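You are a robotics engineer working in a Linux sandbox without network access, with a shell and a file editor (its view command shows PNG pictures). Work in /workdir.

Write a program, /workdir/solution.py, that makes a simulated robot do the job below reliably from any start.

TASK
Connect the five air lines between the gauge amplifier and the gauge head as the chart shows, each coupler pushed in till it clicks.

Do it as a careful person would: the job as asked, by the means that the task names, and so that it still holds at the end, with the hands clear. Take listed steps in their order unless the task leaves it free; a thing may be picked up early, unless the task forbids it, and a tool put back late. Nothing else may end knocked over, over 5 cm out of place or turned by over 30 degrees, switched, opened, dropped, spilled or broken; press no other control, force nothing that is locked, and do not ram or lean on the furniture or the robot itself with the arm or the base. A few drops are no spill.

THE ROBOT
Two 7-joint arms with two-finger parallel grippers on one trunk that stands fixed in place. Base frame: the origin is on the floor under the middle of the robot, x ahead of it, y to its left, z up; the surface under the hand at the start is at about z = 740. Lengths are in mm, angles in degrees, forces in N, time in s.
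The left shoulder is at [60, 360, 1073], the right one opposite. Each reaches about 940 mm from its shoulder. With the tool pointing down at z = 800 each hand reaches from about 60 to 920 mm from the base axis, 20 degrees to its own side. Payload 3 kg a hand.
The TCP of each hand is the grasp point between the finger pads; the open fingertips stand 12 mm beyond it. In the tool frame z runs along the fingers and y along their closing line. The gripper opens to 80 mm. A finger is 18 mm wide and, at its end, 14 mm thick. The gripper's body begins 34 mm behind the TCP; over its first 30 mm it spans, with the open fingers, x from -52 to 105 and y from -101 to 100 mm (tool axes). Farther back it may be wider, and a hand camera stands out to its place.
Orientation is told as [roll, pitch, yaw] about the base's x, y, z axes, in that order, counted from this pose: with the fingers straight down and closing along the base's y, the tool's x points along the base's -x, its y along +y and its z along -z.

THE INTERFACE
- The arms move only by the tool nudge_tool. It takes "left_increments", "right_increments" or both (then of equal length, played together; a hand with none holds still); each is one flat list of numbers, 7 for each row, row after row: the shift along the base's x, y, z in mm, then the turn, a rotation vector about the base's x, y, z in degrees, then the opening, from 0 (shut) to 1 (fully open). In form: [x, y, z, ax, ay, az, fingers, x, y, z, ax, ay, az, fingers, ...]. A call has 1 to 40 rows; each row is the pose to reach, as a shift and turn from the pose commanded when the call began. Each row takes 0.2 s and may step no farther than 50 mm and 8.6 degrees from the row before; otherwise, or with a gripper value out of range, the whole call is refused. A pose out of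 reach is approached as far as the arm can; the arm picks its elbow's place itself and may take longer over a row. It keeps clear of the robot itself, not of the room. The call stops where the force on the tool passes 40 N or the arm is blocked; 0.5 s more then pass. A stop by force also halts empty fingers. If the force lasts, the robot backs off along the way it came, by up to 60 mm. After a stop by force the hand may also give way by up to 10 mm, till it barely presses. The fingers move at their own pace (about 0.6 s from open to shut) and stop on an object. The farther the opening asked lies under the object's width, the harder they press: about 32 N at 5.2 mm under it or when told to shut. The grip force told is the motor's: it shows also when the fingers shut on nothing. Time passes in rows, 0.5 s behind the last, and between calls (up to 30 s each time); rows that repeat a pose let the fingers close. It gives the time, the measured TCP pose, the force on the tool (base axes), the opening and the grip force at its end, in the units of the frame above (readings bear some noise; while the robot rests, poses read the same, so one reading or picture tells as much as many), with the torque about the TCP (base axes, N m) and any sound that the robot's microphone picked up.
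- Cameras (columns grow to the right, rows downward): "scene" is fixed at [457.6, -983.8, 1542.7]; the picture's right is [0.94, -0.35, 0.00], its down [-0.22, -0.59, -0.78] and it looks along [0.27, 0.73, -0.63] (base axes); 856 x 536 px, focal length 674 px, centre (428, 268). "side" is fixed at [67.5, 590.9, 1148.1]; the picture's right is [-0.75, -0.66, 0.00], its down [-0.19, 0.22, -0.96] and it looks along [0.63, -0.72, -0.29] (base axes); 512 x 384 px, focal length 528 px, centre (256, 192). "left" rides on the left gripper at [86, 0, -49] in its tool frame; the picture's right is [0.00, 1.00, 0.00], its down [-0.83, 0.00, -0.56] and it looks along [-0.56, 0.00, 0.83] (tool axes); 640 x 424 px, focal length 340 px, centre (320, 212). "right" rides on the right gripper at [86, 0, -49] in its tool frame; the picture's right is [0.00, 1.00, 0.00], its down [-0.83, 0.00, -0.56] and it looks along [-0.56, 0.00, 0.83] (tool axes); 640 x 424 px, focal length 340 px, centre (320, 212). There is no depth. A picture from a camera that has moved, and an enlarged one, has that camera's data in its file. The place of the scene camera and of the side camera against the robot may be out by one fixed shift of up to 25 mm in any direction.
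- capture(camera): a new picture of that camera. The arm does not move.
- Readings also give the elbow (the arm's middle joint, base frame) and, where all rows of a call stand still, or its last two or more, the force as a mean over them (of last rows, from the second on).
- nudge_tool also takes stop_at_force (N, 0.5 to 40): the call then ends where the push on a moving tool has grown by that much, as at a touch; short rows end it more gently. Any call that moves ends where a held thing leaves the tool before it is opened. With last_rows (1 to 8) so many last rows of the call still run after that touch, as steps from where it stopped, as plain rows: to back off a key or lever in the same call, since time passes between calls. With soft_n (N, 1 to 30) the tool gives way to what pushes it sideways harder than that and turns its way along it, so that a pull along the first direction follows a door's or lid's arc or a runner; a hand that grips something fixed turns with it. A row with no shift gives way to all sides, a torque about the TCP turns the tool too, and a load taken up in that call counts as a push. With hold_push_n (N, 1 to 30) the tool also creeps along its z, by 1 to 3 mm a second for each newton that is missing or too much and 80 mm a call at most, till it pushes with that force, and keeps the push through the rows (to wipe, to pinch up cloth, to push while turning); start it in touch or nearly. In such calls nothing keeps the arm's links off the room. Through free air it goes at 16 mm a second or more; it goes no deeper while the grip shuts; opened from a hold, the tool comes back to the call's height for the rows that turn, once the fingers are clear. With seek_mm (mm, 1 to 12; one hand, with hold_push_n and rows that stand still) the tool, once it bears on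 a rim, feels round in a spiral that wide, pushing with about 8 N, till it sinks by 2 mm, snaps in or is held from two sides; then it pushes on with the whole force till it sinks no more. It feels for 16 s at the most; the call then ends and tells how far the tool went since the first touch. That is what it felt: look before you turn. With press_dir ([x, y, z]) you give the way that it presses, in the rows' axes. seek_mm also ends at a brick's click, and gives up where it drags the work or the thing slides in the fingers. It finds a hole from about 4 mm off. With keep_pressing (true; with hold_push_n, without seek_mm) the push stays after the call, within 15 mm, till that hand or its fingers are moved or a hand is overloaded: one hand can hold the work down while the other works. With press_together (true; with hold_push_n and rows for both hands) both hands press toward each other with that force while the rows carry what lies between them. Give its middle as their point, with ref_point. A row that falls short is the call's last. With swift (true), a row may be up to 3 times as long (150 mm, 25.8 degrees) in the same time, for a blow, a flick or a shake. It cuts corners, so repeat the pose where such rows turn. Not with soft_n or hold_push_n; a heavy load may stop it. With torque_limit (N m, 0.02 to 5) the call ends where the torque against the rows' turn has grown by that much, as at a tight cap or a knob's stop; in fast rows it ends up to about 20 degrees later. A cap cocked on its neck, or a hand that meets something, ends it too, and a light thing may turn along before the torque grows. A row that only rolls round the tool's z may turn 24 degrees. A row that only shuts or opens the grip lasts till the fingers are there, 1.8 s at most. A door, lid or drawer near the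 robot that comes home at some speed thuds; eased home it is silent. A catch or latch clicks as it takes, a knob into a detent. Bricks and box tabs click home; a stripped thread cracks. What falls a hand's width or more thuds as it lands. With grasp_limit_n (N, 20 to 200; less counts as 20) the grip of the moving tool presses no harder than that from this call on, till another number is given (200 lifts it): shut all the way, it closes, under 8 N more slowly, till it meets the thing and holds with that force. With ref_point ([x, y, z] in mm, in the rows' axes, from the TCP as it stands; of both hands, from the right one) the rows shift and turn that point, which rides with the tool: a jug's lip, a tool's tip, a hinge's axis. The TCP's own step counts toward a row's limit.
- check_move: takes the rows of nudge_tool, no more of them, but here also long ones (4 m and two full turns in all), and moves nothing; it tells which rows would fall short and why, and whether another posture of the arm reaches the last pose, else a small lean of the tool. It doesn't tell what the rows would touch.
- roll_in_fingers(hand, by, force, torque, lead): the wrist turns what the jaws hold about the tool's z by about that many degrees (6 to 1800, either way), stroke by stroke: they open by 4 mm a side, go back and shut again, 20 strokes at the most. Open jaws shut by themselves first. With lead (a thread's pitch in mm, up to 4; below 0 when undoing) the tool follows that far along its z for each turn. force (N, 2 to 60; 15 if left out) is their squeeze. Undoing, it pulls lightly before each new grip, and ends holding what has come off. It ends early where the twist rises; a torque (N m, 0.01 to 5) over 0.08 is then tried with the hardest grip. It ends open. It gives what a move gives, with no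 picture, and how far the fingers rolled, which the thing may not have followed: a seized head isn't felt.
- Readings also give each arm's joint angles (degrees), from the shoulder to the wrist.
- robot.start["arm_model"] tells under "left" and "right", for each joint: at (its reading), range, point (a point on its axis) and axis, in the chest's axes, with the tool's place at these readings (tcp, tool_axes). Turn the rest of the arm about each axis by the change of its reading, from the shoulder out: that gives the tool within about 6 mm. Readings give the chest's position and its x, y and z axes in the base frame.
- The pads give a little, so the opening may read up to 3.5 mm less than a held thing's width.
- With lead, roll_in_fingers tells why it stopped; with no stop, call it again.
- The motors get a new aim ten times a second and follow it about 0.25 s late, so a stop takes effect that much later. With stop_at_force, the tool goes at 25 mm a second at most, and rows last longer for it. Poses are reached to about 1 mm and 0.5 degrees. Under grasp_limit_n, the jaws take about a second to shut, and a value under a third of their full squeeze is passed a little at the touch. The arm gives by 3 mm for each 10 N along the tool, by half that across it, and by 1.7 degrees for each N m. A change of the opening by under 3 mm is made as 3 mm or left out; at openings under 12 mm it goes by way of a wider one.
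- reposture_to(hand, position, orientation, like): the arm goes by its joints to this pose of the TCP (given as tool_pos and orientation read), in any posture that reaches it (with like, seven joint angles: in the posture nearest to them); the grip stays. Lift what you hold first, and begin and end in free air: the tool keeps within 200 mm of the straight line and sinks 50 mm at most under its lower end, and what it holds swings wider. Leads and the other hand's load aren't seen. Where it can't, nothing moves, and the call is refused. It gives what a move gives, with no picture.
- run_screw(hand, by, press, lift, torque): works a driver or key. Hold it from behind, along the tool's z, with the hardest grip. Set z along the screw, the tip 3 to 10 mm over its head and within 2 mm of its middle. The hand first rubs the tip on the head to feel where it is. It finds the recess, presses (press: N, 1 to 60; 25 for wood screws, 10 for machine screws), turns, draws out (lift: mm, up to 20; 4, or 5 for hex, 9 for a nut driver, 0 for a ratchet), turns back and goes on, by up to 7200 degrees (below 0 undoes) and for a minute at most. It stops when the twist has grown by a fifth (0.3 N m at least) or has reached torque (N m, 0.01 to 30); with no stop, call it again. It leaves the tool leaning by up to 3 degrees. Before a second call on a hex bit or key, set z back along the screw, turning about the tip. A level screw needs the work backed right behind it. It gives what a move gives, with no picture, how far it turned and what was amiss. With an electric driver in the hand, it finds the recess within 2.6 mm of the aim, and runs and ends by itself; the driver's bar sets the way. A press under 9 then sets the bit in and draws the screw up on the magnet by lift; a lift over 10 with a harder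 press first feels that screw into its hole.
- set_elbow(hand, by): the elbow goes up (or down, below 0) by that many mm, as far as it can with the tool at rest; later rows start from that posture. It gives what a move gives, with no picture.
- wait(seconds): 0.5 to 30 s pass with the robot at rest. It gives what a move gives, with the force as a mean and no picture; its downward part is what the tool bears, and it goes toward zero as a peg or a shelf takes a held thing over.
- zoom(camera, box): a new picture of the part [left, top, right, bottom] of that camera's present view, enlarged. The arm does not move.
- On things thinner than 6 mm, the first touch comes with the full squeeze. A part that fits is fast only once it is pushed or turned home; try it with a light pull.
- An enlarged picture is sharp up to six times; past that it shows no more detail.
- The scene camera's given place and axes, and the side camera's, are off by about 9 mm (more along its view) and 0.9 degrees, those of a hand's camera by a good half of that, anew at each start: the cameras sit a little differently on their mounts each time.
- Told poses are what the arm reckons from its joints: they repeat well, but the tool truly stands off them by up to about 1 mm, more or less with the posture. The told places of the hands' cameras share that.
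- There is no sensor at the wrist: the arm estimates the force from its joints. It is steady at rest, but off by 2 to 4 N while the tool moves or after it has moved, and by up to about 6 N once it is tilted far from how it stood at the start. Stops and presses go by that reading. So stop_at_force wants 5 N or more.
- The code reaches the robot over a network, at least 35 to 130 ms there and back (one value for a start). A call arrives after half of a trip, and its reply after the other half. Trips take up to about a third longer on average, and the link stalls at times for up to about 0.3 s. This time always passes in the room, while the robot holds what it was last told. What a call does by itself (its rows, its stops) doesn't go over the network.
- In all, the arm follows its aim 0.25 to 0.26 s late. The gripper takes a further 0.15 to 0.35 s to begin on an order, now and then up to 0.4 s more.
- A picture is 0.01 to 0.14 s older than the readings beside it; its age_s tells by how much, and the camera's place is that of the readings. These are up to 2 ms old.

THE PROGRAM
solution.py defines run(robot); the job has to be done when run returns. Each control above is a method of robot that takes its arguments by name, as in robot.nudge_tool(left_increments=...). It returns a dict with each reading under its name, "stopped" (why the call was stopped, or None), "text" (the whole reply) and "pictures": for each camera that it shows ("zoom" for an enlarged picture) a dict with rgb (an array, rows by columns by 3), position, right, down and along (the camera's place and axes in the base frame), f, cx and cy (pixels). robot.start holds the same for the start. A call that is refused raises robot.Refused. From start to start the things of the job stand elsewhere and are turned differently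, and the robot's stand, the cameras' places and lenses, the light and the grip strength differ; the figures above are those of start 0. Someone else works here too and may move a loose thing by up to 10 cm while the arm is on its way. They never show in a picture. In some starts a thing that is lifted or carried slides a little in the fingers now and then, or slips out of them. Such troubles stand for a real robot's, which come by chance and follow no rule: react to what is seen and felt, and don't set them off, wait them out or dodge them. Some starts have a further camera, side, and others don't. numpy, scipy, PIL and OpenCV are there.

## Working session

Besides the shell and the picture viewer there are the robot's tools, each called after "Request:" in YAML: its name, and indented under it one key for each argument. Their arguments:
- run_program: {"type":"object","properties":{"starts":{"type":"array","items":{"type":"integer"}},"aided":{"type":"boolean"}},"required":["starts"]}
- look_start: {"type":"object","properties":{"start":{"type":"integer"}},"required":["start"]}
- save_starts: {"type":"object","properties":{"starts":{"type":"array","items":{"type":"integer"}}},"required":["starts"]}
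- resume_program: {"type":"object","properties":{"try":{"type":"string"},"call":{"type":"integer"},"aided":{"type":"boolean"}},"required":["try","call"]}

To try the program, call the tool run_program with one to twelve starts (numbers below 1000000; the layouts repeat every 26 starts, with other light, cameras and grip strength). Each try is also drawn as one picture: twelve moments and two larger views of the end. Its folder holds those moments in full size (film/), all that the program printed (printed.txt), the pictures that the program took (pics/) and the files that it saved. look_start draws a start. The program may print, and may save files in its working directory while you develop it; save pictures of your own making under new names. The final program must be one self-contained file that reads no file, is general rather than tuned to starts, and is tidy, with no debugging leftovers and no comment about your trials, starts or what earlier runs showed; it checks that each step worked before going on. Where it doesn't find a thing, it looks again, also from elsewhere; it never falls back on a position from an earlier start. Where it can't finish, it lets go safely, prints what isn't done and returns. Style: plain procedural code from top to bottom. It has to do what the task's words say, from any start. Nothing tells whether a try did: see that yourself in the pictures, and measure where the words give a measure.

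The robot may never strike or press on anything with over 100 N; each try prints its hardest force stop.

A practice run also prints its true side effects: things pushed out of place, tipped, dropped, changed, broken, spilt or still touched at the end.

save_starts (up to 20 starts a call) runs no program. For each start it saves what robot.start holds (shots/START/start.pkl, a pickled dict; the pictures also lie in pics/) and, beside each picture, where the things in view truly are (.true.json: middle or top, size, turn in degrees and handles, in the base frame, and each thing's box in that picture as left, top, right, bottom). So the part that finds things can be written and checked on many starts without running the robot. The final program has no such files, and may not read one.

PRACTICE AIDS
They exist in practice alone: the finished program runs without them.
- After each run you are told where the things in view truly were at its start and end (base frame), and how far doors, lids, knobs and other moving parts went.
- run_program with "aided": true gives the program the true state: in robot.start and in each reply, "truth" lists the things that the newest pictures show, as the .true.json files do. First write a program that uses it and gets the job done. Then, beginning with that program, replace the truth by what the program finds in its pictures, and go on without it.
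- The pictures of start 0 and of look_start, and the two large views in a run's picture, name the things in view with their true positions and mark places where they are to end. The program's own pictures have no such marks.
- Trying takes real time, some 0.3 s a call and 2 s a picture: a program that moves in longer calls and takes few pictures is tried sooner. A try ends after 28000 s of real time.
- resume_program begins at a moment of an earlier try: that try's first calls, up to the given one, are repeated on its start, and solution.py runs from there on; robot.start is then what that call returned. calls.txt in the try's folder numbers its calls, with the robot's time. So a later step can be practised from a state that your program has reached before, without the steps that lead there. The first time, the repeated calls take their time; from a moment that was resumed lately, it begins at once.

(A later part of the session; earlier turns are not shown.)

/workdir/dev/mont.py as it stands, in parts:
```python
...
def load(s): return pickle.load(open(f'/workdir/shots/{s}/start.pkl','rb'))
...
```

Request:
run_program:
  starts: [208,209,210,211,212,213,214,215,216,217,218,219]

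```text
start 208: the program ran to its end; ended at 858 s after 389 calls; force stops 0; side effects: none; picture: runs/034_start208/film.png
truly, at the start (base frame, mm): blue air line middle [714.0, -218.0, 743.0]; blue coupler middle [692.0, 59.0, 747.0], turned -175.0 degrees; blue coupler middle [736.0, -496.0, 747.0], turned -176.0 degrees; red air line middle [514.0, -148.0, 743.0]; red coupler middle [521.0, 130.0, 747.0], turned 178.0 degrees; red coupler middle [507.0, -426.0, 747.0], turned 178.0 degrees; yellow air line middle [740.0, -54.0, 744.0]; yellow coupler middle [805.0, 212.0, 747.0], turned 168.0 degrees; yellow coupler middle [586.0, -263.0, 751.0], turned 118.0 degrees; green air line middle [587.0, -111.0, 743.0]; green coupler middle [587.0, 167.0, 747.0], turned -180.0 degrees; green coupler middle [588.0, -389.0, 747.0], turned -180.0 degrees; white air line middle [647.0, -78.0, 743.0]; white coupler middle [657.0, 200.0, 747.0], turned 178.0 degrees; white coupler middle [638.0, -356.0, 747.0], turned 178.0 degrees; gauge amplifier middle [852.0, -19.0, 822.0], turned -79.0 degrees
truly, at the end (base frame, mm): blue air line middle [655.0, -119.0, 751.0]; blue coupler middle [783.0, 67.0, 768.0], turned 96.0 degrees; blue coupler middle [760.0, -282.0, 768.0], turned -96.0 degrees; red air line middle [661.0, -168.0, 757.0]; red coupler middle [789.0, 23.0, 768.0], turned 98.0 degrees; red coupler middle [751.0, -370.0, 767.0], turned -96.0 degrees; yellow air line middle [715.0, -117.0, 754.0]; yellow coupler middle [794.0, -20.0, 768.0], turned 96.0 degrees; yellow coupler middle [769.0, -195.0, 768.0], turned 84.0 degrees; green air line middle [642.0, -189.0, 753.0]; green coupler middle [800.0, -64.0, 768.0], turned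 97.0 degrees; green coupler middle [754.0, -326.0, 768.0], turned -96.0 degrees; white air line middle [645.0, -157.0, 752.0]; white coupler middle [805.0, -108.0, 768.0], turned 97.0 degrees; white coupler middle [764.0, -239.0, 768.0], turned -96.0 degrees

start 209: the program ran to its end; ended at 708 s after 324 calls; force stops 0; side effects: none; picture: runs/034_start209/film.png
truly, at the start (base frame, mm): blue air line middle [552.0, 86.0, 743.0]; blue coupler middle [550.0, 364.0, 747.0], turned -180.0 degrees; blue coupler middle [554.0, -192.0, 748.0], turned -178.0 degrees; red air line middle [477.0, 66.0, 743.0]; red coupler middle [475.0, 344.0, 747.0], turned -179.0 degrees; red coupler middle [479.0, -212.0, 747.0], turned -179.0 degrees; yellow air line middle [630.0, 92.0, 744.0]; yellow coupler middle [621.0, 369.0, 747.0], turned -178.0 degrees; yellow coupler middle [644.0, -183.0, 747.0], turned 179.0 degrees; green air line middle [626.0, 105.0, 743.0]; green coupler middle [667.0, 377.0, 747.0], turned 173.0 degrees; green coupler middle [600.0, -161.0, 747.0], turned -165.0 degrees; white air line middle [560.0, -59.0, 743.0]; white coupler middle [595.0, 217.0, 747.0], turned 173.0 degrees; white coupler middle [527.0, -335.0, 747.0], turned 173.0 degrees; gauge amplifier middle [800.0, 131.0, 820.0], turned -74.0 degrees
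truly, at the end (base frame, mm): blue air line middle [571.0, 24.0, 752.0]; blue coupler middle [692.0, 192.0, 768.0], turned 106.0 degrees; blue coupler middle [702.0, -136.0, 768.0], turned -97.0 degrees; red air line middle [581.0, -36.0, 755.0]; red coupler middle [705.0, 150.0, 768.0], turned 106.0 degrees; red coupler middle [691.0, -223.0, 768.0], turned -97.0 degrees; yellow air line middle [577.0, -5.0, 755.0]; yellow coupler middle [718.0, 107.0, 768.0], turned 106.0 degrees; yellow coupler middle [712.0, -48.0, 768.0], turned -97.0 degrees; green air line middle [582.0, -31.0, 749.0]; green coupler middle [729.0, 65.0, 768.0], turned 106.0 degrees; green coupler middle [696.0, -179.0, 768.0], turned -97.0 degrees; white air line middle [587.0, -15.0, 752.0]; white coupler middle [742.0, 23.0, 768.0], turned 105.0 degrees; white coupler middle [707.0, -92.0, 768.0], turned -97.0 degrees

start 210: the program ran to its end; ended at 908 s after 423 calls; force stops 0; side effects: none; picture: runs/034_start210/film.png
truly, at the start (base frame, mm): blue air line middle [630.0, -138.0, 743.0]; blue coupler middle [638.0, 139.0, 747.0], turned 178.0 degrees; blue coupler middle [655.0, -411.0, 747.0], turned -165.0 degrees; red air line middle [595.0, -286.0, 743.0]; red coupler middle [606.0, -10.0, 747.0], turned 176.0 degrees; red coupler middle [581.0, -558.0, 747.0], turned -170.0 degrees; yellow air line middle [686.0, -128.0, 743.0]; yellow coupler middle [694.0, 150.0, 747.0], turned 178.0 degrees; yellow coupler middle [677.0, -406.0, 747.0], turned 178.0 degrees; green air line middle [557.0, -225.0, 745.0]; green coupler middle [510.0, 49.0, 747.0], turned -168.0 degrees; green coupler middle [621.0, -495.0, 747.0], turned -163.0 degrees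; white air line middle [557.0, -200.0, 743.0]; white coupler middle [584.0, 73.0, 747.0], turned -180.0 degrees; white coupler middle [533.0, -472.0, 747.0], turned -180.0 degrees; gauge amplifier middle [836.0, 0.0, 820.0], turned -81.0 degrees
truly, at the end (base frame, mm): blue air line middle [606.0, -115.0, 749.0]; blue coupler middle [737.0, 72.0, 768.0], turned 100.0 degrees; blue coupler middle [707.0, -272.0, 768.0], turned -97.0 degrees; red air line middle [612.0, -169.0, 751.0]; red coupler middle [745.0, 29.0, 768.0], turned 100.0 degrees; red coupler middle [695.0, -359.0, 768.0], turned -98.0 degrees; yellow air line middle [598.0, -124.0, 752.0]; yellow coupler middle [752.0, -15.0, 768.0], turned 100.0 degrees; yellow coupler middle [718.0, -185.0, 768.0], turned -97.0 degrees; green air line middle [599.0, -161.0, 751.0]; green coupler middle [760.0, -58.0, 768.0], turned 99.0 degrees; green coupler middle [701.0, -315.0, 768.0], turned -98.0 degrees; white air line middle [598.0, -147.0, 755.0]; white coupler middle [766.0, -102.0, 768.0], turned 99.0 degrees; white coupler middle [712.0, -228.0, 767.0], turned -97.0 degrees

start 211: the program ran to its end; ended at 762 s after 335 calls; force stops 0; side effects: none; picture: runs/034_start211/film.png
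truly, at the start (base frame, mm): blue air line middle [633.0, 52.0, 743.0]; blue coupler middle [636.0, 330.0, 747.0], turned 179.0 degrees; blue coupler middle [630.0, -226.0, 747.0], turned 179.0 degrees; red air line middle [468.0, 18.0, 743.0]; red coupler middle [467.0, 296.0, 747.0], turned -180.0 degrees; red coupler middle [468.0, -260.0, 747.0], turned -180.0 degrees; yellow air line middle [691.0, 111.0, 743.0]; yellow coupler middle [695.0, 389.0, 747.0], turned 179.0 degrees; yellow coupler middle [686.0, -167.0, 747.0], turned 179.0 degrees; green air line middle [515.0, 133.0, 743.0]; green coupler middle [518.0, 412.0, 747.0], turned 180.0 degrees; green coupler middle [514.0, -145.0, 747.0], turned 180.0 degrees; white air line middle [574.0, -16.0, 743.0]; white coupler middle [553.0, 261.0, 747.0], turned -176.0 degrees; white coupler middle [594.0, -294.0, 747.0], turned -176.0 degrees; gauge head middle [806.0, -82.0, 795.0], turned -86.0 degrees
truly, at the end (base frame, mm): blue air line middle [598.0, 86.0, 748.0]; blue coupler middle [713.0, 276.0, 768.0], turned 95.0 degrees; blue coupler middle [709.0, -89.0, 768.0], turned -86.0 degrees; red air line middle [617.0, 23.0, 757.0]; red coupler middle [718.0, 233.0, 768.0], turned 95.0 degrees; red coupler middle [715.0, -177.0, 768.0], turned -86.0 degrees; yellow air line middle [573.0, 75.0, 750.0]; yellow coupler middle [721.0, 189.0, 768.0], turned 95.0 degrees; yellow coupler middle [703.0, -1.0, 768.0], turned -86.0 degrees; green air line middle [588.0, 7.0, 753.0]; green coupler middle [725.0, 145.0, 768.0], turned 95.0 degrees; green coupler middle [712.0, -133.0, 768.0], turned -86.0 degrees; white air line middle [580.0, 5.0, 751.0]; white coupler middle [729.0, 101.0, 768.0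], turned 95.0 degrees; white coupler middle [706.0, -45.0, 768.0], turned -85.0 degrees

start 212: the program ran to its end; ended at 836 s after 388 calls; force stops 0; side effects: none; picture: runs/034_start212/film.png
truly, at the start (base frame, mm): blue air line middle [631.0, 131.0, 743.0]; blue coupler middle [614.0, 408.0, 747.0], turned -176.0 degrees; blue coupler middle [649.0, -146.0, 747.0], turned -176.0 degrees; red air line middle [481.0, -52.0, 743.0]; red coupler middle [479.0, 226.0, 747.0], turned -179.0 degrees; red coupler middle [484.0, -330.0, 747.0], turned -180.0 degrees; yellow air line middle [680.0, -74.0, 743.0]; yellow coupler middle [646.0, 202.0, 747.0], turned -174.0 degrees; yellow coupler middle [722.0, -347.0, 747.0], turned -171.0 degrees; green air line middle [537.0, -44.0, 743.0]; green coupler middle [541.0, 234.0, 747.0], turned 179.0 degrees; green coupler middle [534.0, -322.0, 747.0], turned 179.0 degrees; white air line middle [501.0, 114.0, 743.0]; white coupler middle [496.0, 392.0, 747.0], turned -179.0 degrees; white coupler middle [507.0, -164.0, 747.0], turned -179.0 degrees; gauge head middle [803.0, -150.0, 797.0], turned -98.0 degrees
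truly, at the end (base frame, mm): blue air line middle [601.0, 48.0, 750.0]; blue coupler middle [712.0, 220.0, 768.0], turned 94.0 degrees; blue coupler middle [724.0, -138.0, 768.0], turned -98.0 degrees; red air line middle [608.0, -24.0, 755.0]; red coupler middle [716.0, 176.0, 767.0], turned 94.0 degrees; red coupler middle [712.0, -225.0, 768.0], turned -98.0 degrees; yellow air line middle [607.0, 47.0, 750.0]; yellow coupler middle [718.0, 132.0, 768.0], turned 94.0 degrees; yellow coupler middle [735.0, -51.0, 768.0], turned -98.0 degrees; green air line middle [587.0, -39.0, 750.0]; green coupler middle [721.0, 88.0, 768.0], turned 94.0 degrees; green coupler middle [719.0, -182.0, 768.0], turned -98.0 degrees; white air line middle [584.0, -19.0, 752.0]; white coupler middle [725.0, 44.0, 768.0], turned 92.0 degrees; white coupler middle [730.0, -95.0, 768.0], turned -97.0 degrees

start 213: the program ran to its end; ended at 974 s after 428 calls; force stops 0; side effects: none; picture: runs/034_start213/film.png
truly, at the start (base frame, mm): blue air line middle [768.0, 80.0, 744.0]; blue coupler middle [835.0, 350.0, 747.0], turned 167.0 degrees; blue coupler middle [703.0, -189.0, 747.0], turned 160.0 degrees; red air line middle [470.0, -74.0, 743.0]; red coupler middle [477.0, 204.0, 747.0], turned 179.0 degrees; red coupler middle [463.0, -352.0, 747.0], turned 179.0 degrees; yellow air line middle [730.0, -137.0, 743.0]; yellow coupler middle [725.0, 141.0, 747.0], turned 178.0 degrees; yellow coupler middle [726.0, -415.0, 747.0], turned -180.0 degrees; green air line middle [632.0, -154.0, 743.0]; green coupler middle [651.0, 124.0, 747.0], turned 176.0 degrees; green coupler middle [615.0, -431.0, 747.0], turned 176.0 degrees; white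 air line middle [619.0, -28.0, 743.0]; white coupler middle [662.0, 247.0, 747.0], turned 171.0 degrees; white coupler middle [577.0, -303.0, 747.0], turned 171.0 degrees; gauge amplifier middle [856.0, 81.0, 822.0], turned -89.0 degrees
truly, at the end (base frame, mm): blue air line middle [659.0, -3.0, 749.0]; blue coupler middle [790.0, 166.0, 768.0], turned 90.0 degrees; blue coupler middle [728.0, -185.0, 768.0], turned -90.0 degrees; red air line middle [657.0, -68.0, 757.0]; red coupler middle [791.0, 122.0, 768.0], turned 91.0 degrees; red coupler middle [728.0, -273.0, 769.0], turned -90.0 degrees; yellow air line middle [686.0, -53.0, 748.0]; yellow coupler middle [792.0, 78.0, 768.0], turned 91.0 degrees; yellow coupler middle [728.0, -97.0, 768.0], turned -90.0 degrees; green air line middle [636.0, -73.0, 750.0]; green coupler middle [792.0, 34.0, 768.0], turned 90.0 degrees; green coupler middle [727.0, -229.0, 768.0], turned -90.0 degrees; white air line middle [619.0, -65.0, 751.0]; white coupler middle [792.0, -10.0, 768.0], turned 90.0 degrees; white coupler middle [728.0, -141.0, 768.0], turned -90.0 degrees

start 214: the program ran to its end; ended at 723 s after 328 calls; force stops 0; side effects: none; picture: runs/034_start214/film.png
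truly, at the start (base frame, mm): blue air line middle [695.0, 1.0, 744.0]; blue coupler middle [735.0, 274.0, 747.0], turned 170.0 degrees; blue coupler middle [641.0, -270.0, 747.0], turned 171.0 degrees; red air line middle [482.0, -89.0, 743.0]; red coupler middle [481.0, 189.0, 747.0], turned -180.0 degrees; red coupler middle [483.0, -367.0, 747.0], turned -180.0 degrees; yellow air line middle [681.0, -122.0, 743.0]; yellow coupler middle [689.0, 155.0, 747.0], turned 173.0 degrees; yellow coupler middle [663.0, -399.0, 747.0], turned 178.0 degrees; green air line middle [521.0, -100.0, 743.0]; green coupler middle [516.0, 178.0, 747.0], turned -179.0 degrees; green coupler middle [528.0, -378.0, 747.0], turned -179.0 degrees; white air line middle [630.0, -15.0, 743.0]; white coupler middle [684.0, 258.0, 747.0], turned 169.0 degrees; white coupler middle [576.0, -288.0, 747.0], turned 169.0 degrees; gauge amplifier middle [825.0, 37.0, 820.0], turned -82.0 degrees
truly, at the end (base frame, mm): blue air line middle [610.0, -50.0, 750.0]; blue coupler middle [726.0, 112.0, 768.0], turned 98.0 degrees; blue coupler middle [711.0, -232.0, 768.0], turned -94.0 degrees; red air line middle [609.0, -125.0, 754.0]; red coupler middle [732.0, 69.0, 767.0], turned 98.0 degrees; red coupler middle [705.0, -319.0, 768.0], turned -94.0 degrees; yellow air line middle [663.0, -78.0, 753.0]; yellow coupler middle [739.0, 25.0, 768.0], turned 98.0 degrees; yellow coupler middle [717.0, -144.0, 768.0], turned -94.0 degrees; green air line middle [596.0, -132.0, 751.0]; green coupler middle [745.0, -18.0, 768.0], turned 98.0 degrees; green coupler middle [709.0, -276.0, 768.0], turned -94.0 degrees; white air line middle [605.0, -89.0, 751.0]; white coupler middle [751.0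, -62.0, 768.0], turned 98.0 degrees; white coupler middle [714.0, -188.0, 768.0], turned -94.0 degrees

start 215: the program ran to its end; ended at 1196 s after 563 calls; force stops 1, the hardest at 40 N; side effects: none; picture: runs/034_start215/film.png
truly, at the start (base frame, mm): blue air line middle [654.0, 46.0, 744.0]; blue coupler middle [703.0, 318.0, 747.0], turned 169.0 degrees; blue coupler middle [604.0, -225.0, 747.0], turned 169.0 degrees; red air line middle [475.0, -55.0, 743.0]; red coupler middle [468.0, 223.0, 747.0], turned -179.0 degrees; red coupler middle [482.0, -333.0, 747.0], turned -179.0 degrees; yellow air line middle [737.0, -88.0, 743.0]; yellow coupler middle [722.0, 189.0, 747.0], turned 176.0 degrees; yellow coupler middle [780.0, -361.0, 747.0], turned -172.0 degrees; green air line middle [632.0, -98.0, 743.0]; green coupler middle [642.0, 178.0, 747.0], turned 173.0 degrees; green coupler middle [625.0, -374.0, 747.0], turned 178.0 degrees; white air line middle [631.0, -109.0, 744.0]; white coupler middle [569.0, 161.0, 747.0], turned -167.0 degrees; white coupler middle [695.0, -380.0, 747.0], turned -167.0 degrees; gauge head middle [790.0, -166.0, 798.0], turned -92.0 degrees
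truly, at the end (base frame, mm): blue air line middle [600.0, -1.0, 756.0]; blue coupler middle [707.0, 166.0, 768.0], turned 97.0 degrees; blue coupler middle [725.0, -176.0, 768.0], turned -88.0 degrees; red air line middle [611.0, -78.0, 756.0]; red coupler middle [713.0, 122.0, 767.0], turned 97.0 degrees; red coupler middle [727.0, -264.0, 768.0], turned -88.0 degrees; yellow air line middle [583.0, -34.0, 750.0]; yellow coupler middle [718.0, 78.0, 768.0], turned 97.0 degrees; yellow coupler middle [720.0, -88.0, 768.0], turned -87.0 degrees; green air line middle [607.0, -66.0, 751.0]; green coupler middle [723.0, 35.0, 768.0], turned 96.0 degrees; green coupler middle [727.0, -220.0, 768.0], turned -86.0 degrees; white air line middle [593.0, -88.0, 752.0]; white coupler middle [728.0, -9.0, 768.0], turned 97.0 degrees; white coupler middle [723.0, -132.0, 768.0], turned -88.0 degrees

start 216: the program ran to its end; ended at 726 s after 328 calls; force stops 0; side effects: none; picture: runs/034_start216/film.png
truly, at the start (base frame, mm): blue air line middle [648.0, -148.0, 744.0]; blue coupler middle [622.0, 124.0, 747.0], turned 169.0 degrees; blue coupler middle [689.0, -423.0, 747.0], turned -172.0 degrees; red air line middle [542.0, 81.0, 743.0]; red coupler middle [607.0, 350.0, 747.0], turned 171.0 degrees; red coupler middle [477.0, -189.0, 747.0], turned 167.0 degrees; yellow air line middle [648.0, -11.0, 743.0]; yellow coupler middle [648.0, 264.0, 747.0], turned 179.0 degrees; yellow coupler middle [652.0, -286.0, 747.0], turned -167.0 degrees; green air line middle [476.0, -24.0, 743.0]; green coupler middle [484.0, 254.0, 747.0], turned 178.0 degrees; green coupler middle [468.0, -302.0, 747.0], turned 179.0 degrees; white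 air line middle [578.0, -22.0, 743.0]; white coupler middle [553.0, 255.0, 748.0], turned -176.0 degrees; white coupler middle [600.0, -299.0, 747.0], turned -176.0 degrees; gauge amplifier middle [835.0, 85.0, 820.0], turned -74.0 degrees
truly, at the end (base frame, mm): blue air line middle [608.0, -55.0, 751.0]; blue coupler middle [726.0, 144.0, 768.0], turned 106.0 degrees; blue coupler middle [696.0, -184.0, 768.0], turned -92.0 degrees; red air line middle [602.0, -85.0, 754.0]; red coupler middle [739.0, 102.0, 768.0], turned 107.0 degrees; red coupler middle [693.0, -271.0, 768.0], turned -92.0 degrees; yellow air line middle [674.0, -44.0, 757.0]; yellow coupler middle [751.0, 60.0, 768.0], turned -74.0 degrees; yellow coupler middle [699.0, -96.0, 768.0], turned -92.0 degrees; green air line middle [594.0, -100.0, 755.0]; green coupler middle [764.0, 18.0, 768.0], turned 106.0 degrees; green coupler middle [694.0, -228.0, 767.0], turned -92.0 degrees; white air line middle [597.0, -84.0, 751.0]; white coupler middle [776.0, -24.0, 768.0], turned 106.0 degrees; white coupler middle [697.0, -140.0, 768.0], turned -92.0 degrees

start 217: the program ran to its end; ended at 891 s after 398 calls; force stops 0; side effects: none; picture: runs/034_start217/film.png
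truly, at the start (base frame, mm): blue air line middle [682.0, -58.0, 743.0]; blue coupler middle [687.0, 218.0, 747.0], turned -179.0 degrees; blue coupler middle [671.0, -333.0, 747.0], turned 179.0 degrees; red air line middle [675.0, 23.0, 744.0]; red coupler middle [650.0, 298.0, 747.0], turned -173.0 degrees; red coupler middle [694.0, -253.0, 747.0], turned 177.0 degrees; yellow air line middle [740.0, 29.0, 743.0]; yellow coupler middle [736.0, 306.0, 747.0], turned -179.0 degrees; yellow coupler middle [743.0, -249.0, 747.0], turned -179.0 degrees; green air line middle [555.0, 26.0, 743.0]; green coupler middle [527.0, 303.0, 747.0], turned -174.0 degrees; green coupler middle [584.0, -250.0, 747.0], turned -174.0 degrees; white air line middle [627.0, -79.0, 743.0]; white coupler middle [639.0, 199.0, 747.0], turned -178.0 degrees; white coupler middle [604.0, -356.0, 747.0], turned 175.0 degrees; gauge amplifier middle [846.0, 104.0, 820.0], turned -78.0 degrees
truly, at the end (base frame, mm): blue air line middle [641.0, -25.0, 749.0]; blue coupler middle [742.0, 167.0, 768.0], turned 104.0 degrees; blue coupler middle [777.0, -172.0, 768.0], turned -92.0 degrees; red air line middle [654.0, -72.0, 749.0]; red coupler middle [753.0, 124.0, 768.0], turned 104.0 degrees; red coupler middle [774.0, -260.0, 768.0], turned -92.0 degrees; yellow air line middle [638.0, -48.0, 754.0]; yellow coupler middle [764.0, 81.0, 768.0], turned 104.0 degrees; yellow coupler middle [780.0, -85.0, 768.0], turned -91.0 degrees; green air line middle [647.0, -62.0, 754.0]; green coupler middle [773.0, 38.0, 767.0], turned 104.0 degrees; green coupler middle [776.0, -216.0, 768.0], turned -92.0 degrees; white air line middle [644.0, -66.0, 752.0]; white coupler middle [783.0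, -4.0, 768.0], turned 103.0 degrees; white coupler middle [778.0, -128.0, 768.0], turned -91.0 degrees

start 218: the program ran to its end; ended at 771 s after 349 calls; force stops 0; side effects: none; picture: runs/034_start218/film.png
truly, at the start (base frame, mm): blue air line middle [670.0, -68.0, 744.0]; blue coupler middle [579.0, 183.0, 747.0], turned -142.0 degrees; blue coupler middle [683.0, -342.0, 747.0], turned 180.0 degrees; red air line middle [585.0, -152.0, 743.0]; red coupler middle [596.0, 126.0, 747.0], turned 178.0 degrees; red coupler middle [575.0, -430.0, 747.0], turned 178.0 degrees; yellow air line middle [731.0, 67.0, 743.0]; yellow coupler middle [737.0, 345.0, 747.0], turned 179.0 degrees; yellow coupler middle [725.0, -211.0, 747.0], turned 179.0 degrees; green air line middle [551.0, -29.0, 743.0]; green coupler middle [550.0, 249.0, 747.0], turned -180.0 degrees; green coupler middle [553.0, -307.0, 747.0], turned -180.0 degrees; white air line middle [666.0, 14.0, 743.0]; white coupler middle [691.0, 291.0, 747.0], turned 179.0 degrees; white coupler middle [642.0, -263.0, 747.0], turned 175.0 degrees; gauge amplifier middle [848.0, 107.0, 820.0], turned -89.0 degrees
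truly, at the end (base frame, mm): blue air line middle [640.0, 12.0, 750.0]; blue coupler middle [759.0, 193.0, 768.0], turned 91.0 degrees; blue coupler middle [751.0, -169.0, 768.0], turned -89.0 degrees; red air line middle [657.0, -55.0, 756.0]; red coupler middle [760.0, 149.0, 768.0], turned 91.0 degrees; red coupler middle [753.0, -257.0, 768.0], turned -89.0 degrees; yellow air line middle [615.0, 6.0, 751.0]; yellow coupler middle [760.0, 105.0, 768.0], turned 91.0 degrees; yellow coupler middle [749.0, -81.0, 768.0], turned -88.0 degrees; green air line middle [625.0, -77.0, 753.0]; green coupler middle [761.0, 61.0, 767.0], turned 91.0 degrees; green coupler middle [753.0, -213.0, 768.0], turned -88.0 degrees; white air line middle [640.0, -7.0, 751.0]; white coupler middle [762.0, 18.0, 768.0], turned 90.0 degrees; white coupler middle [750.0, -125.0, 768.0], turned -89.0 degrees

start 219: the program ran to its end; ended at 878 s after 413 calls; force stops 1, the hardest at 40 N; side effects: none; picture: runs/034_start219/film.png
truly, at the start (base frame, mm): blue air line middle [683.0, -80.0, 744.0]; blue coupler middle [630.0, 193.0, 747.0], turned -170.0 degrees; blue coupler middle [728.0, -352.0, 747.0], turned -179.0 degrees; red air line middle [496.0, -79.0, 743.0]; red coupler middle [487.0, 199.0, 747.0], turned -178.0 degrees; red coupler middle [505.0, -357.0, 747.0], turned -178.0 degrees; yellow air line middle [724.0, 81.0, 744.0]; yellow coupler middle [766.0, 355.0, 747.0], turned 162.0 degrees; yellow coupler middle [681.0, -193.0, 748.0], turned 164.0 degrees; green air line middle [531.0, 68.0, 743.0]; green coupler middle [530.0, 346.0, 747.0], turned -180.0 degrees; green coupler middle [533.0, -210.0, 747.0], turned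 -180.0 degrees; white air line middle [686.0, -93.0, 743.0]; white coupler middle [724.0, 180.0, 747.0], turned 173.0 degrees; white coupler middle [651.0, -367.0, 747.0], turned 179.0 degrees; gauge amplifier middle [829.0, 129.0, 820.0], turned -90.0 degrees
truly, at the end (base frame, mm): blue air line middle [672.0, 1.0, 749.0]; blue coupler middle [741.0, 214.0, 768.0], turned -89.0 degrees; blue coupler middle [733.0, -138.0, 768.0], turned -87.0 degrees; red air line middle [639.0, -27.0, 752.0]; red coupler middle [742.0, 171.0, 768.0], turned 91.0 degrees; red coupler middle [739.0, -226.0, 768.0], turned -86.0 degrees; yellow air line middle [687.0, 17.0, 753.0]; yellow coupler middle [742.0, 127.0, 768.0], turned 91.0 degrees; yellow coupler middle [726.0, -50.0, 768.0], turned -85.0 degrees; green air line middle [607.0, -50.0, 749.0]; green coupler middle [743.0, 83.0, 768.0], turned 91.0 degrees; green coupler middle [736.0, -182.0, 768.0], turned -86.0 degrees; white air line middle [655.0, -52.0, 757.0]; white coupler middle [744.0, 39.0, 768.0], turned 90.0 degrees; white coupler middle [730.0, -94.0, 768.0], turned -85.0 degrees
```

```bash
cd /workdir && md5sum solution.py runs/034_start215/solution.py && for r in runs/034_*; do echo "$r printed: $(wc -c < $r/printed.txt)"; done; head -5 runs/034_start215/calls.txt; for r in 215 219; do echo == $r; grep -niE "stop" runs/034_start$r/calls.txt | grep -v "stop_at_force" | cut -c1-220 | head; done; ls shots | head -50 | tr '\n' ' '
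```

```text
bcb78e55ac29075191568471f49d22ab  solution.py
bcb78e55ac29075191568471f49d22ab  runs/034_start215/solution.py
runs/034_start208 printed: 0
runs/034_start209 printed: 0
runs/034_start210 printed: 0
runs/034_start211 printed: 0
runs/034_start212 printed: 0
runs/034_start213 printed: 0
runs/034_start214 printed: 0
runs/034_start215 printed: 0
runs/034_start216 printed: 0
runs/034_start217 printed: 0
runs/034_start218 printed: 0
runs/034_start219 printed: 0
1 1.8 s nudge_tool
2 1.9 s capture
3 1.9 s capture
4 3.1 s nudge_tool
5 3.2 s capture
== 215
== 219
0 1 10 11 12 13 14 15 16 17 18 19 2 20 21 22 23 24 25 26 27 28 29 3 30 31 32 33 34 35 36 37 38 39 4 5 6 7 8 9 
```

View /workdir/runs/034_start215/film.png

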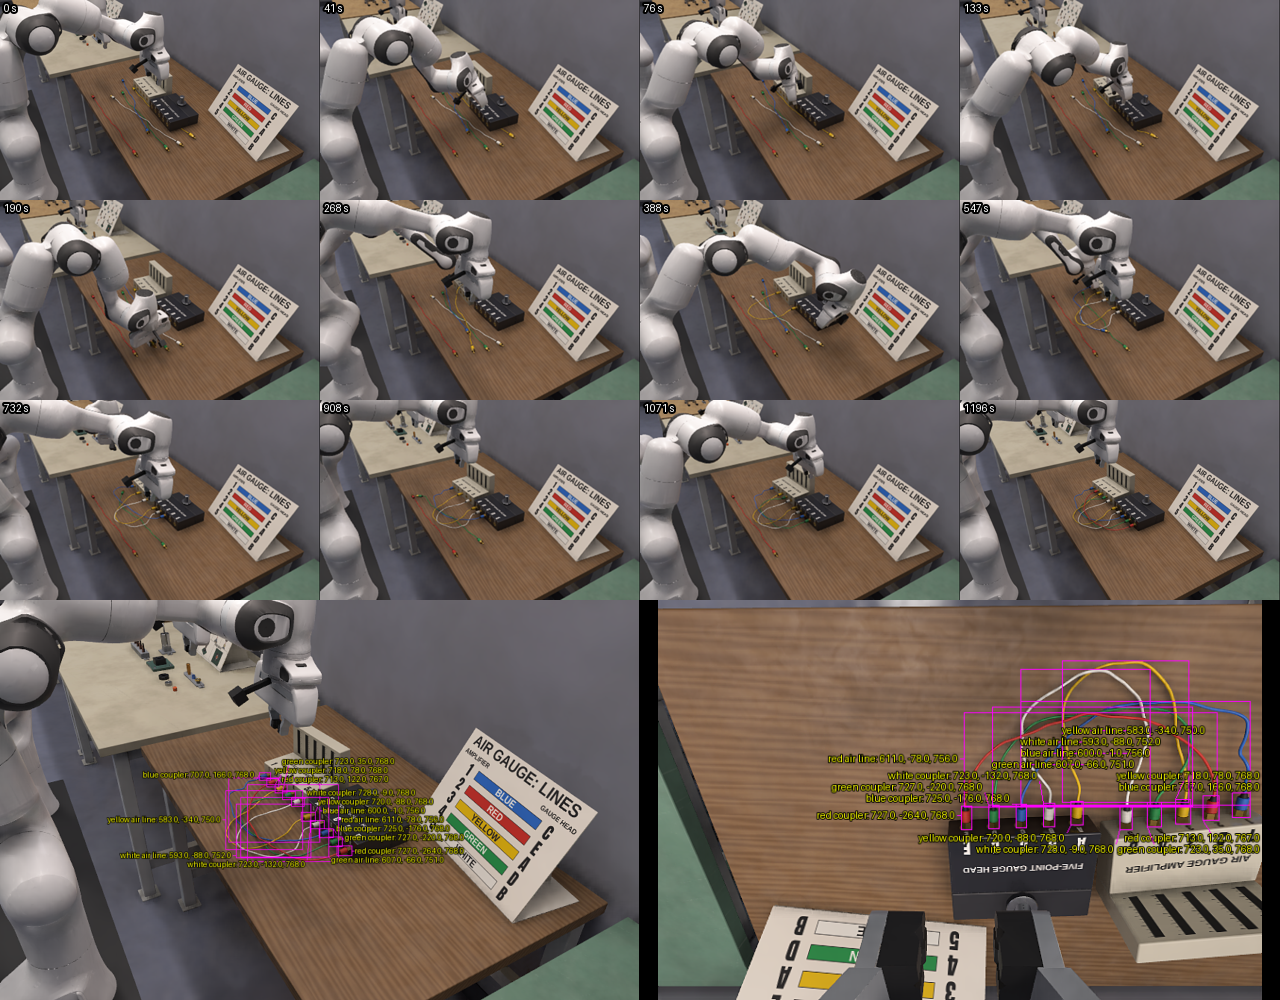

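View /workdir/runs/034_start219/film.png

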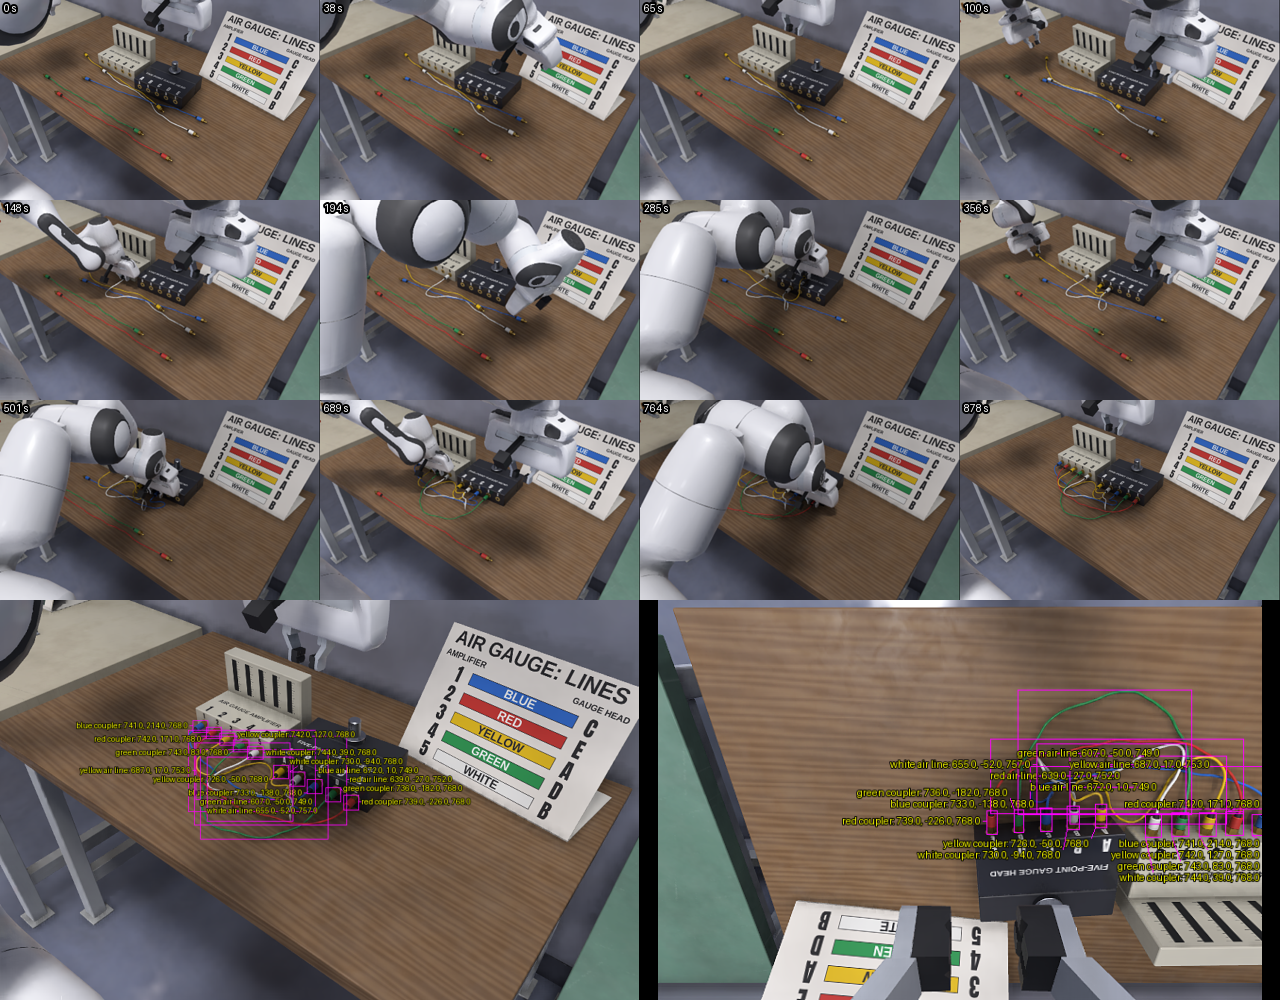

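```bash
cd /workdir && cat > dev/moved.py <<'E'
"""usage: moved.py  start  ampBlue(x,y) ampWhite(x,y) headYellow(x,y) headRed(x,y)  (one line a start, on stdin)"""
import sys,glob,json,numpy as np
def homes(layout):
    out={}
    for s in (layout,layout+26):
        for f in glob.glob('/workdir/shots/%d/pics/*.true.json'%s):
            d=json.load(open(f)); d=d if isinstance(d,list) else next(v for v in d.values() if isinstance(v,list))
            for t in d:
                if 'gauge' in t['name']: out.setdefault(t['name'],t)
    return out
for line in sys.stdin:
    if not line.strip(): continue
    v=[float(x) for x in line.split()]; s=int(v[0]); H=homes(s%26); msg=[]
    for name,(a,b),back in (('gauge amplifier',np.reshape(v[1:5],(2,2)),87),('gauge head',np.reshape(v[5:9],(2,2)),97)):
        left=(a-b)/np.linalg.norm(a-b); ahead=np.array([left[1],-left[0]]); c=(a+b)/2+back*ahead
        t=H.get(name)
        msg.append('%s %s'%(name[6:10],'%3.0f mm %4.0f deg (span %.0f)'%(np.linalg.norm(c-t['centre'][:2]),np.degrees(np.arctan2(ahead[1],ahead[0]))-(t['yaw']+90),np.linalg.norm(a-b)) if t else 'no truth'))
    print(s,'L%d'%(s%26),*msg,sep=' | ')
E
python3 dev/moved.py <<'E'
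208 783 67 805 -108 769 -195 751 -370
209 692 192 742 23 712 -48 691 -223
210 737 72 766 -102 718 -185 695 -359
211 713 276 729 101 703 -1 715 -177
212 712 220 725 44 735 -51 712 -225
213 790 166 792 -10 728 -97 728 -273
214 726 112 751 -62 717 -144 705 -319
215 707 166 728 -9 720 -88 727 -264
216 726 144 776 -24 699 -96 693 -271
217 742 167 783 -4 780 -85 774 -260
218 759 193 762 18 749 -81 753 -257
219 741 214 744 39 726 -50 739 -226
E
```

```text
208 | L0 | ampl  30 mm   -4 deg (span 176) | head no truth
209 | L1 | ampl no truth | head   1 mm    0 deg (span 176)
210 | L2 | ampl no truth | head   0 mm    0 deg (span 176)
211 | L3 | ampl no truth | head   0 mm   -0 deg (span 176)
212 | L4 | ampl no truth | head  17 mm    0 deg (span 176)
213 | L5 | ampl  22 mm   -0 deg (span 176) | head   0 mm   -0 deg (span 176)
214 | L6 | ampl   1 mm    0 deg (span 176) | head no truth
215 | L7 | ampl   6 mm   10 deg (span 176) | head no truth
216 | L8 | ampl no truth | head   0 mm    0 deg (span 175)
217 | L9 | ampl   2 mm    1 deg (span 176) | head   2 mm   -2 deg (span 175)
218 | L10 | ampl   1 mm   -0 deg (span 175) | head no truth
219 | L11 | ampl   0 mm    1 deg (span 175) | head  20 mm   -1 deg (span 176)
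```

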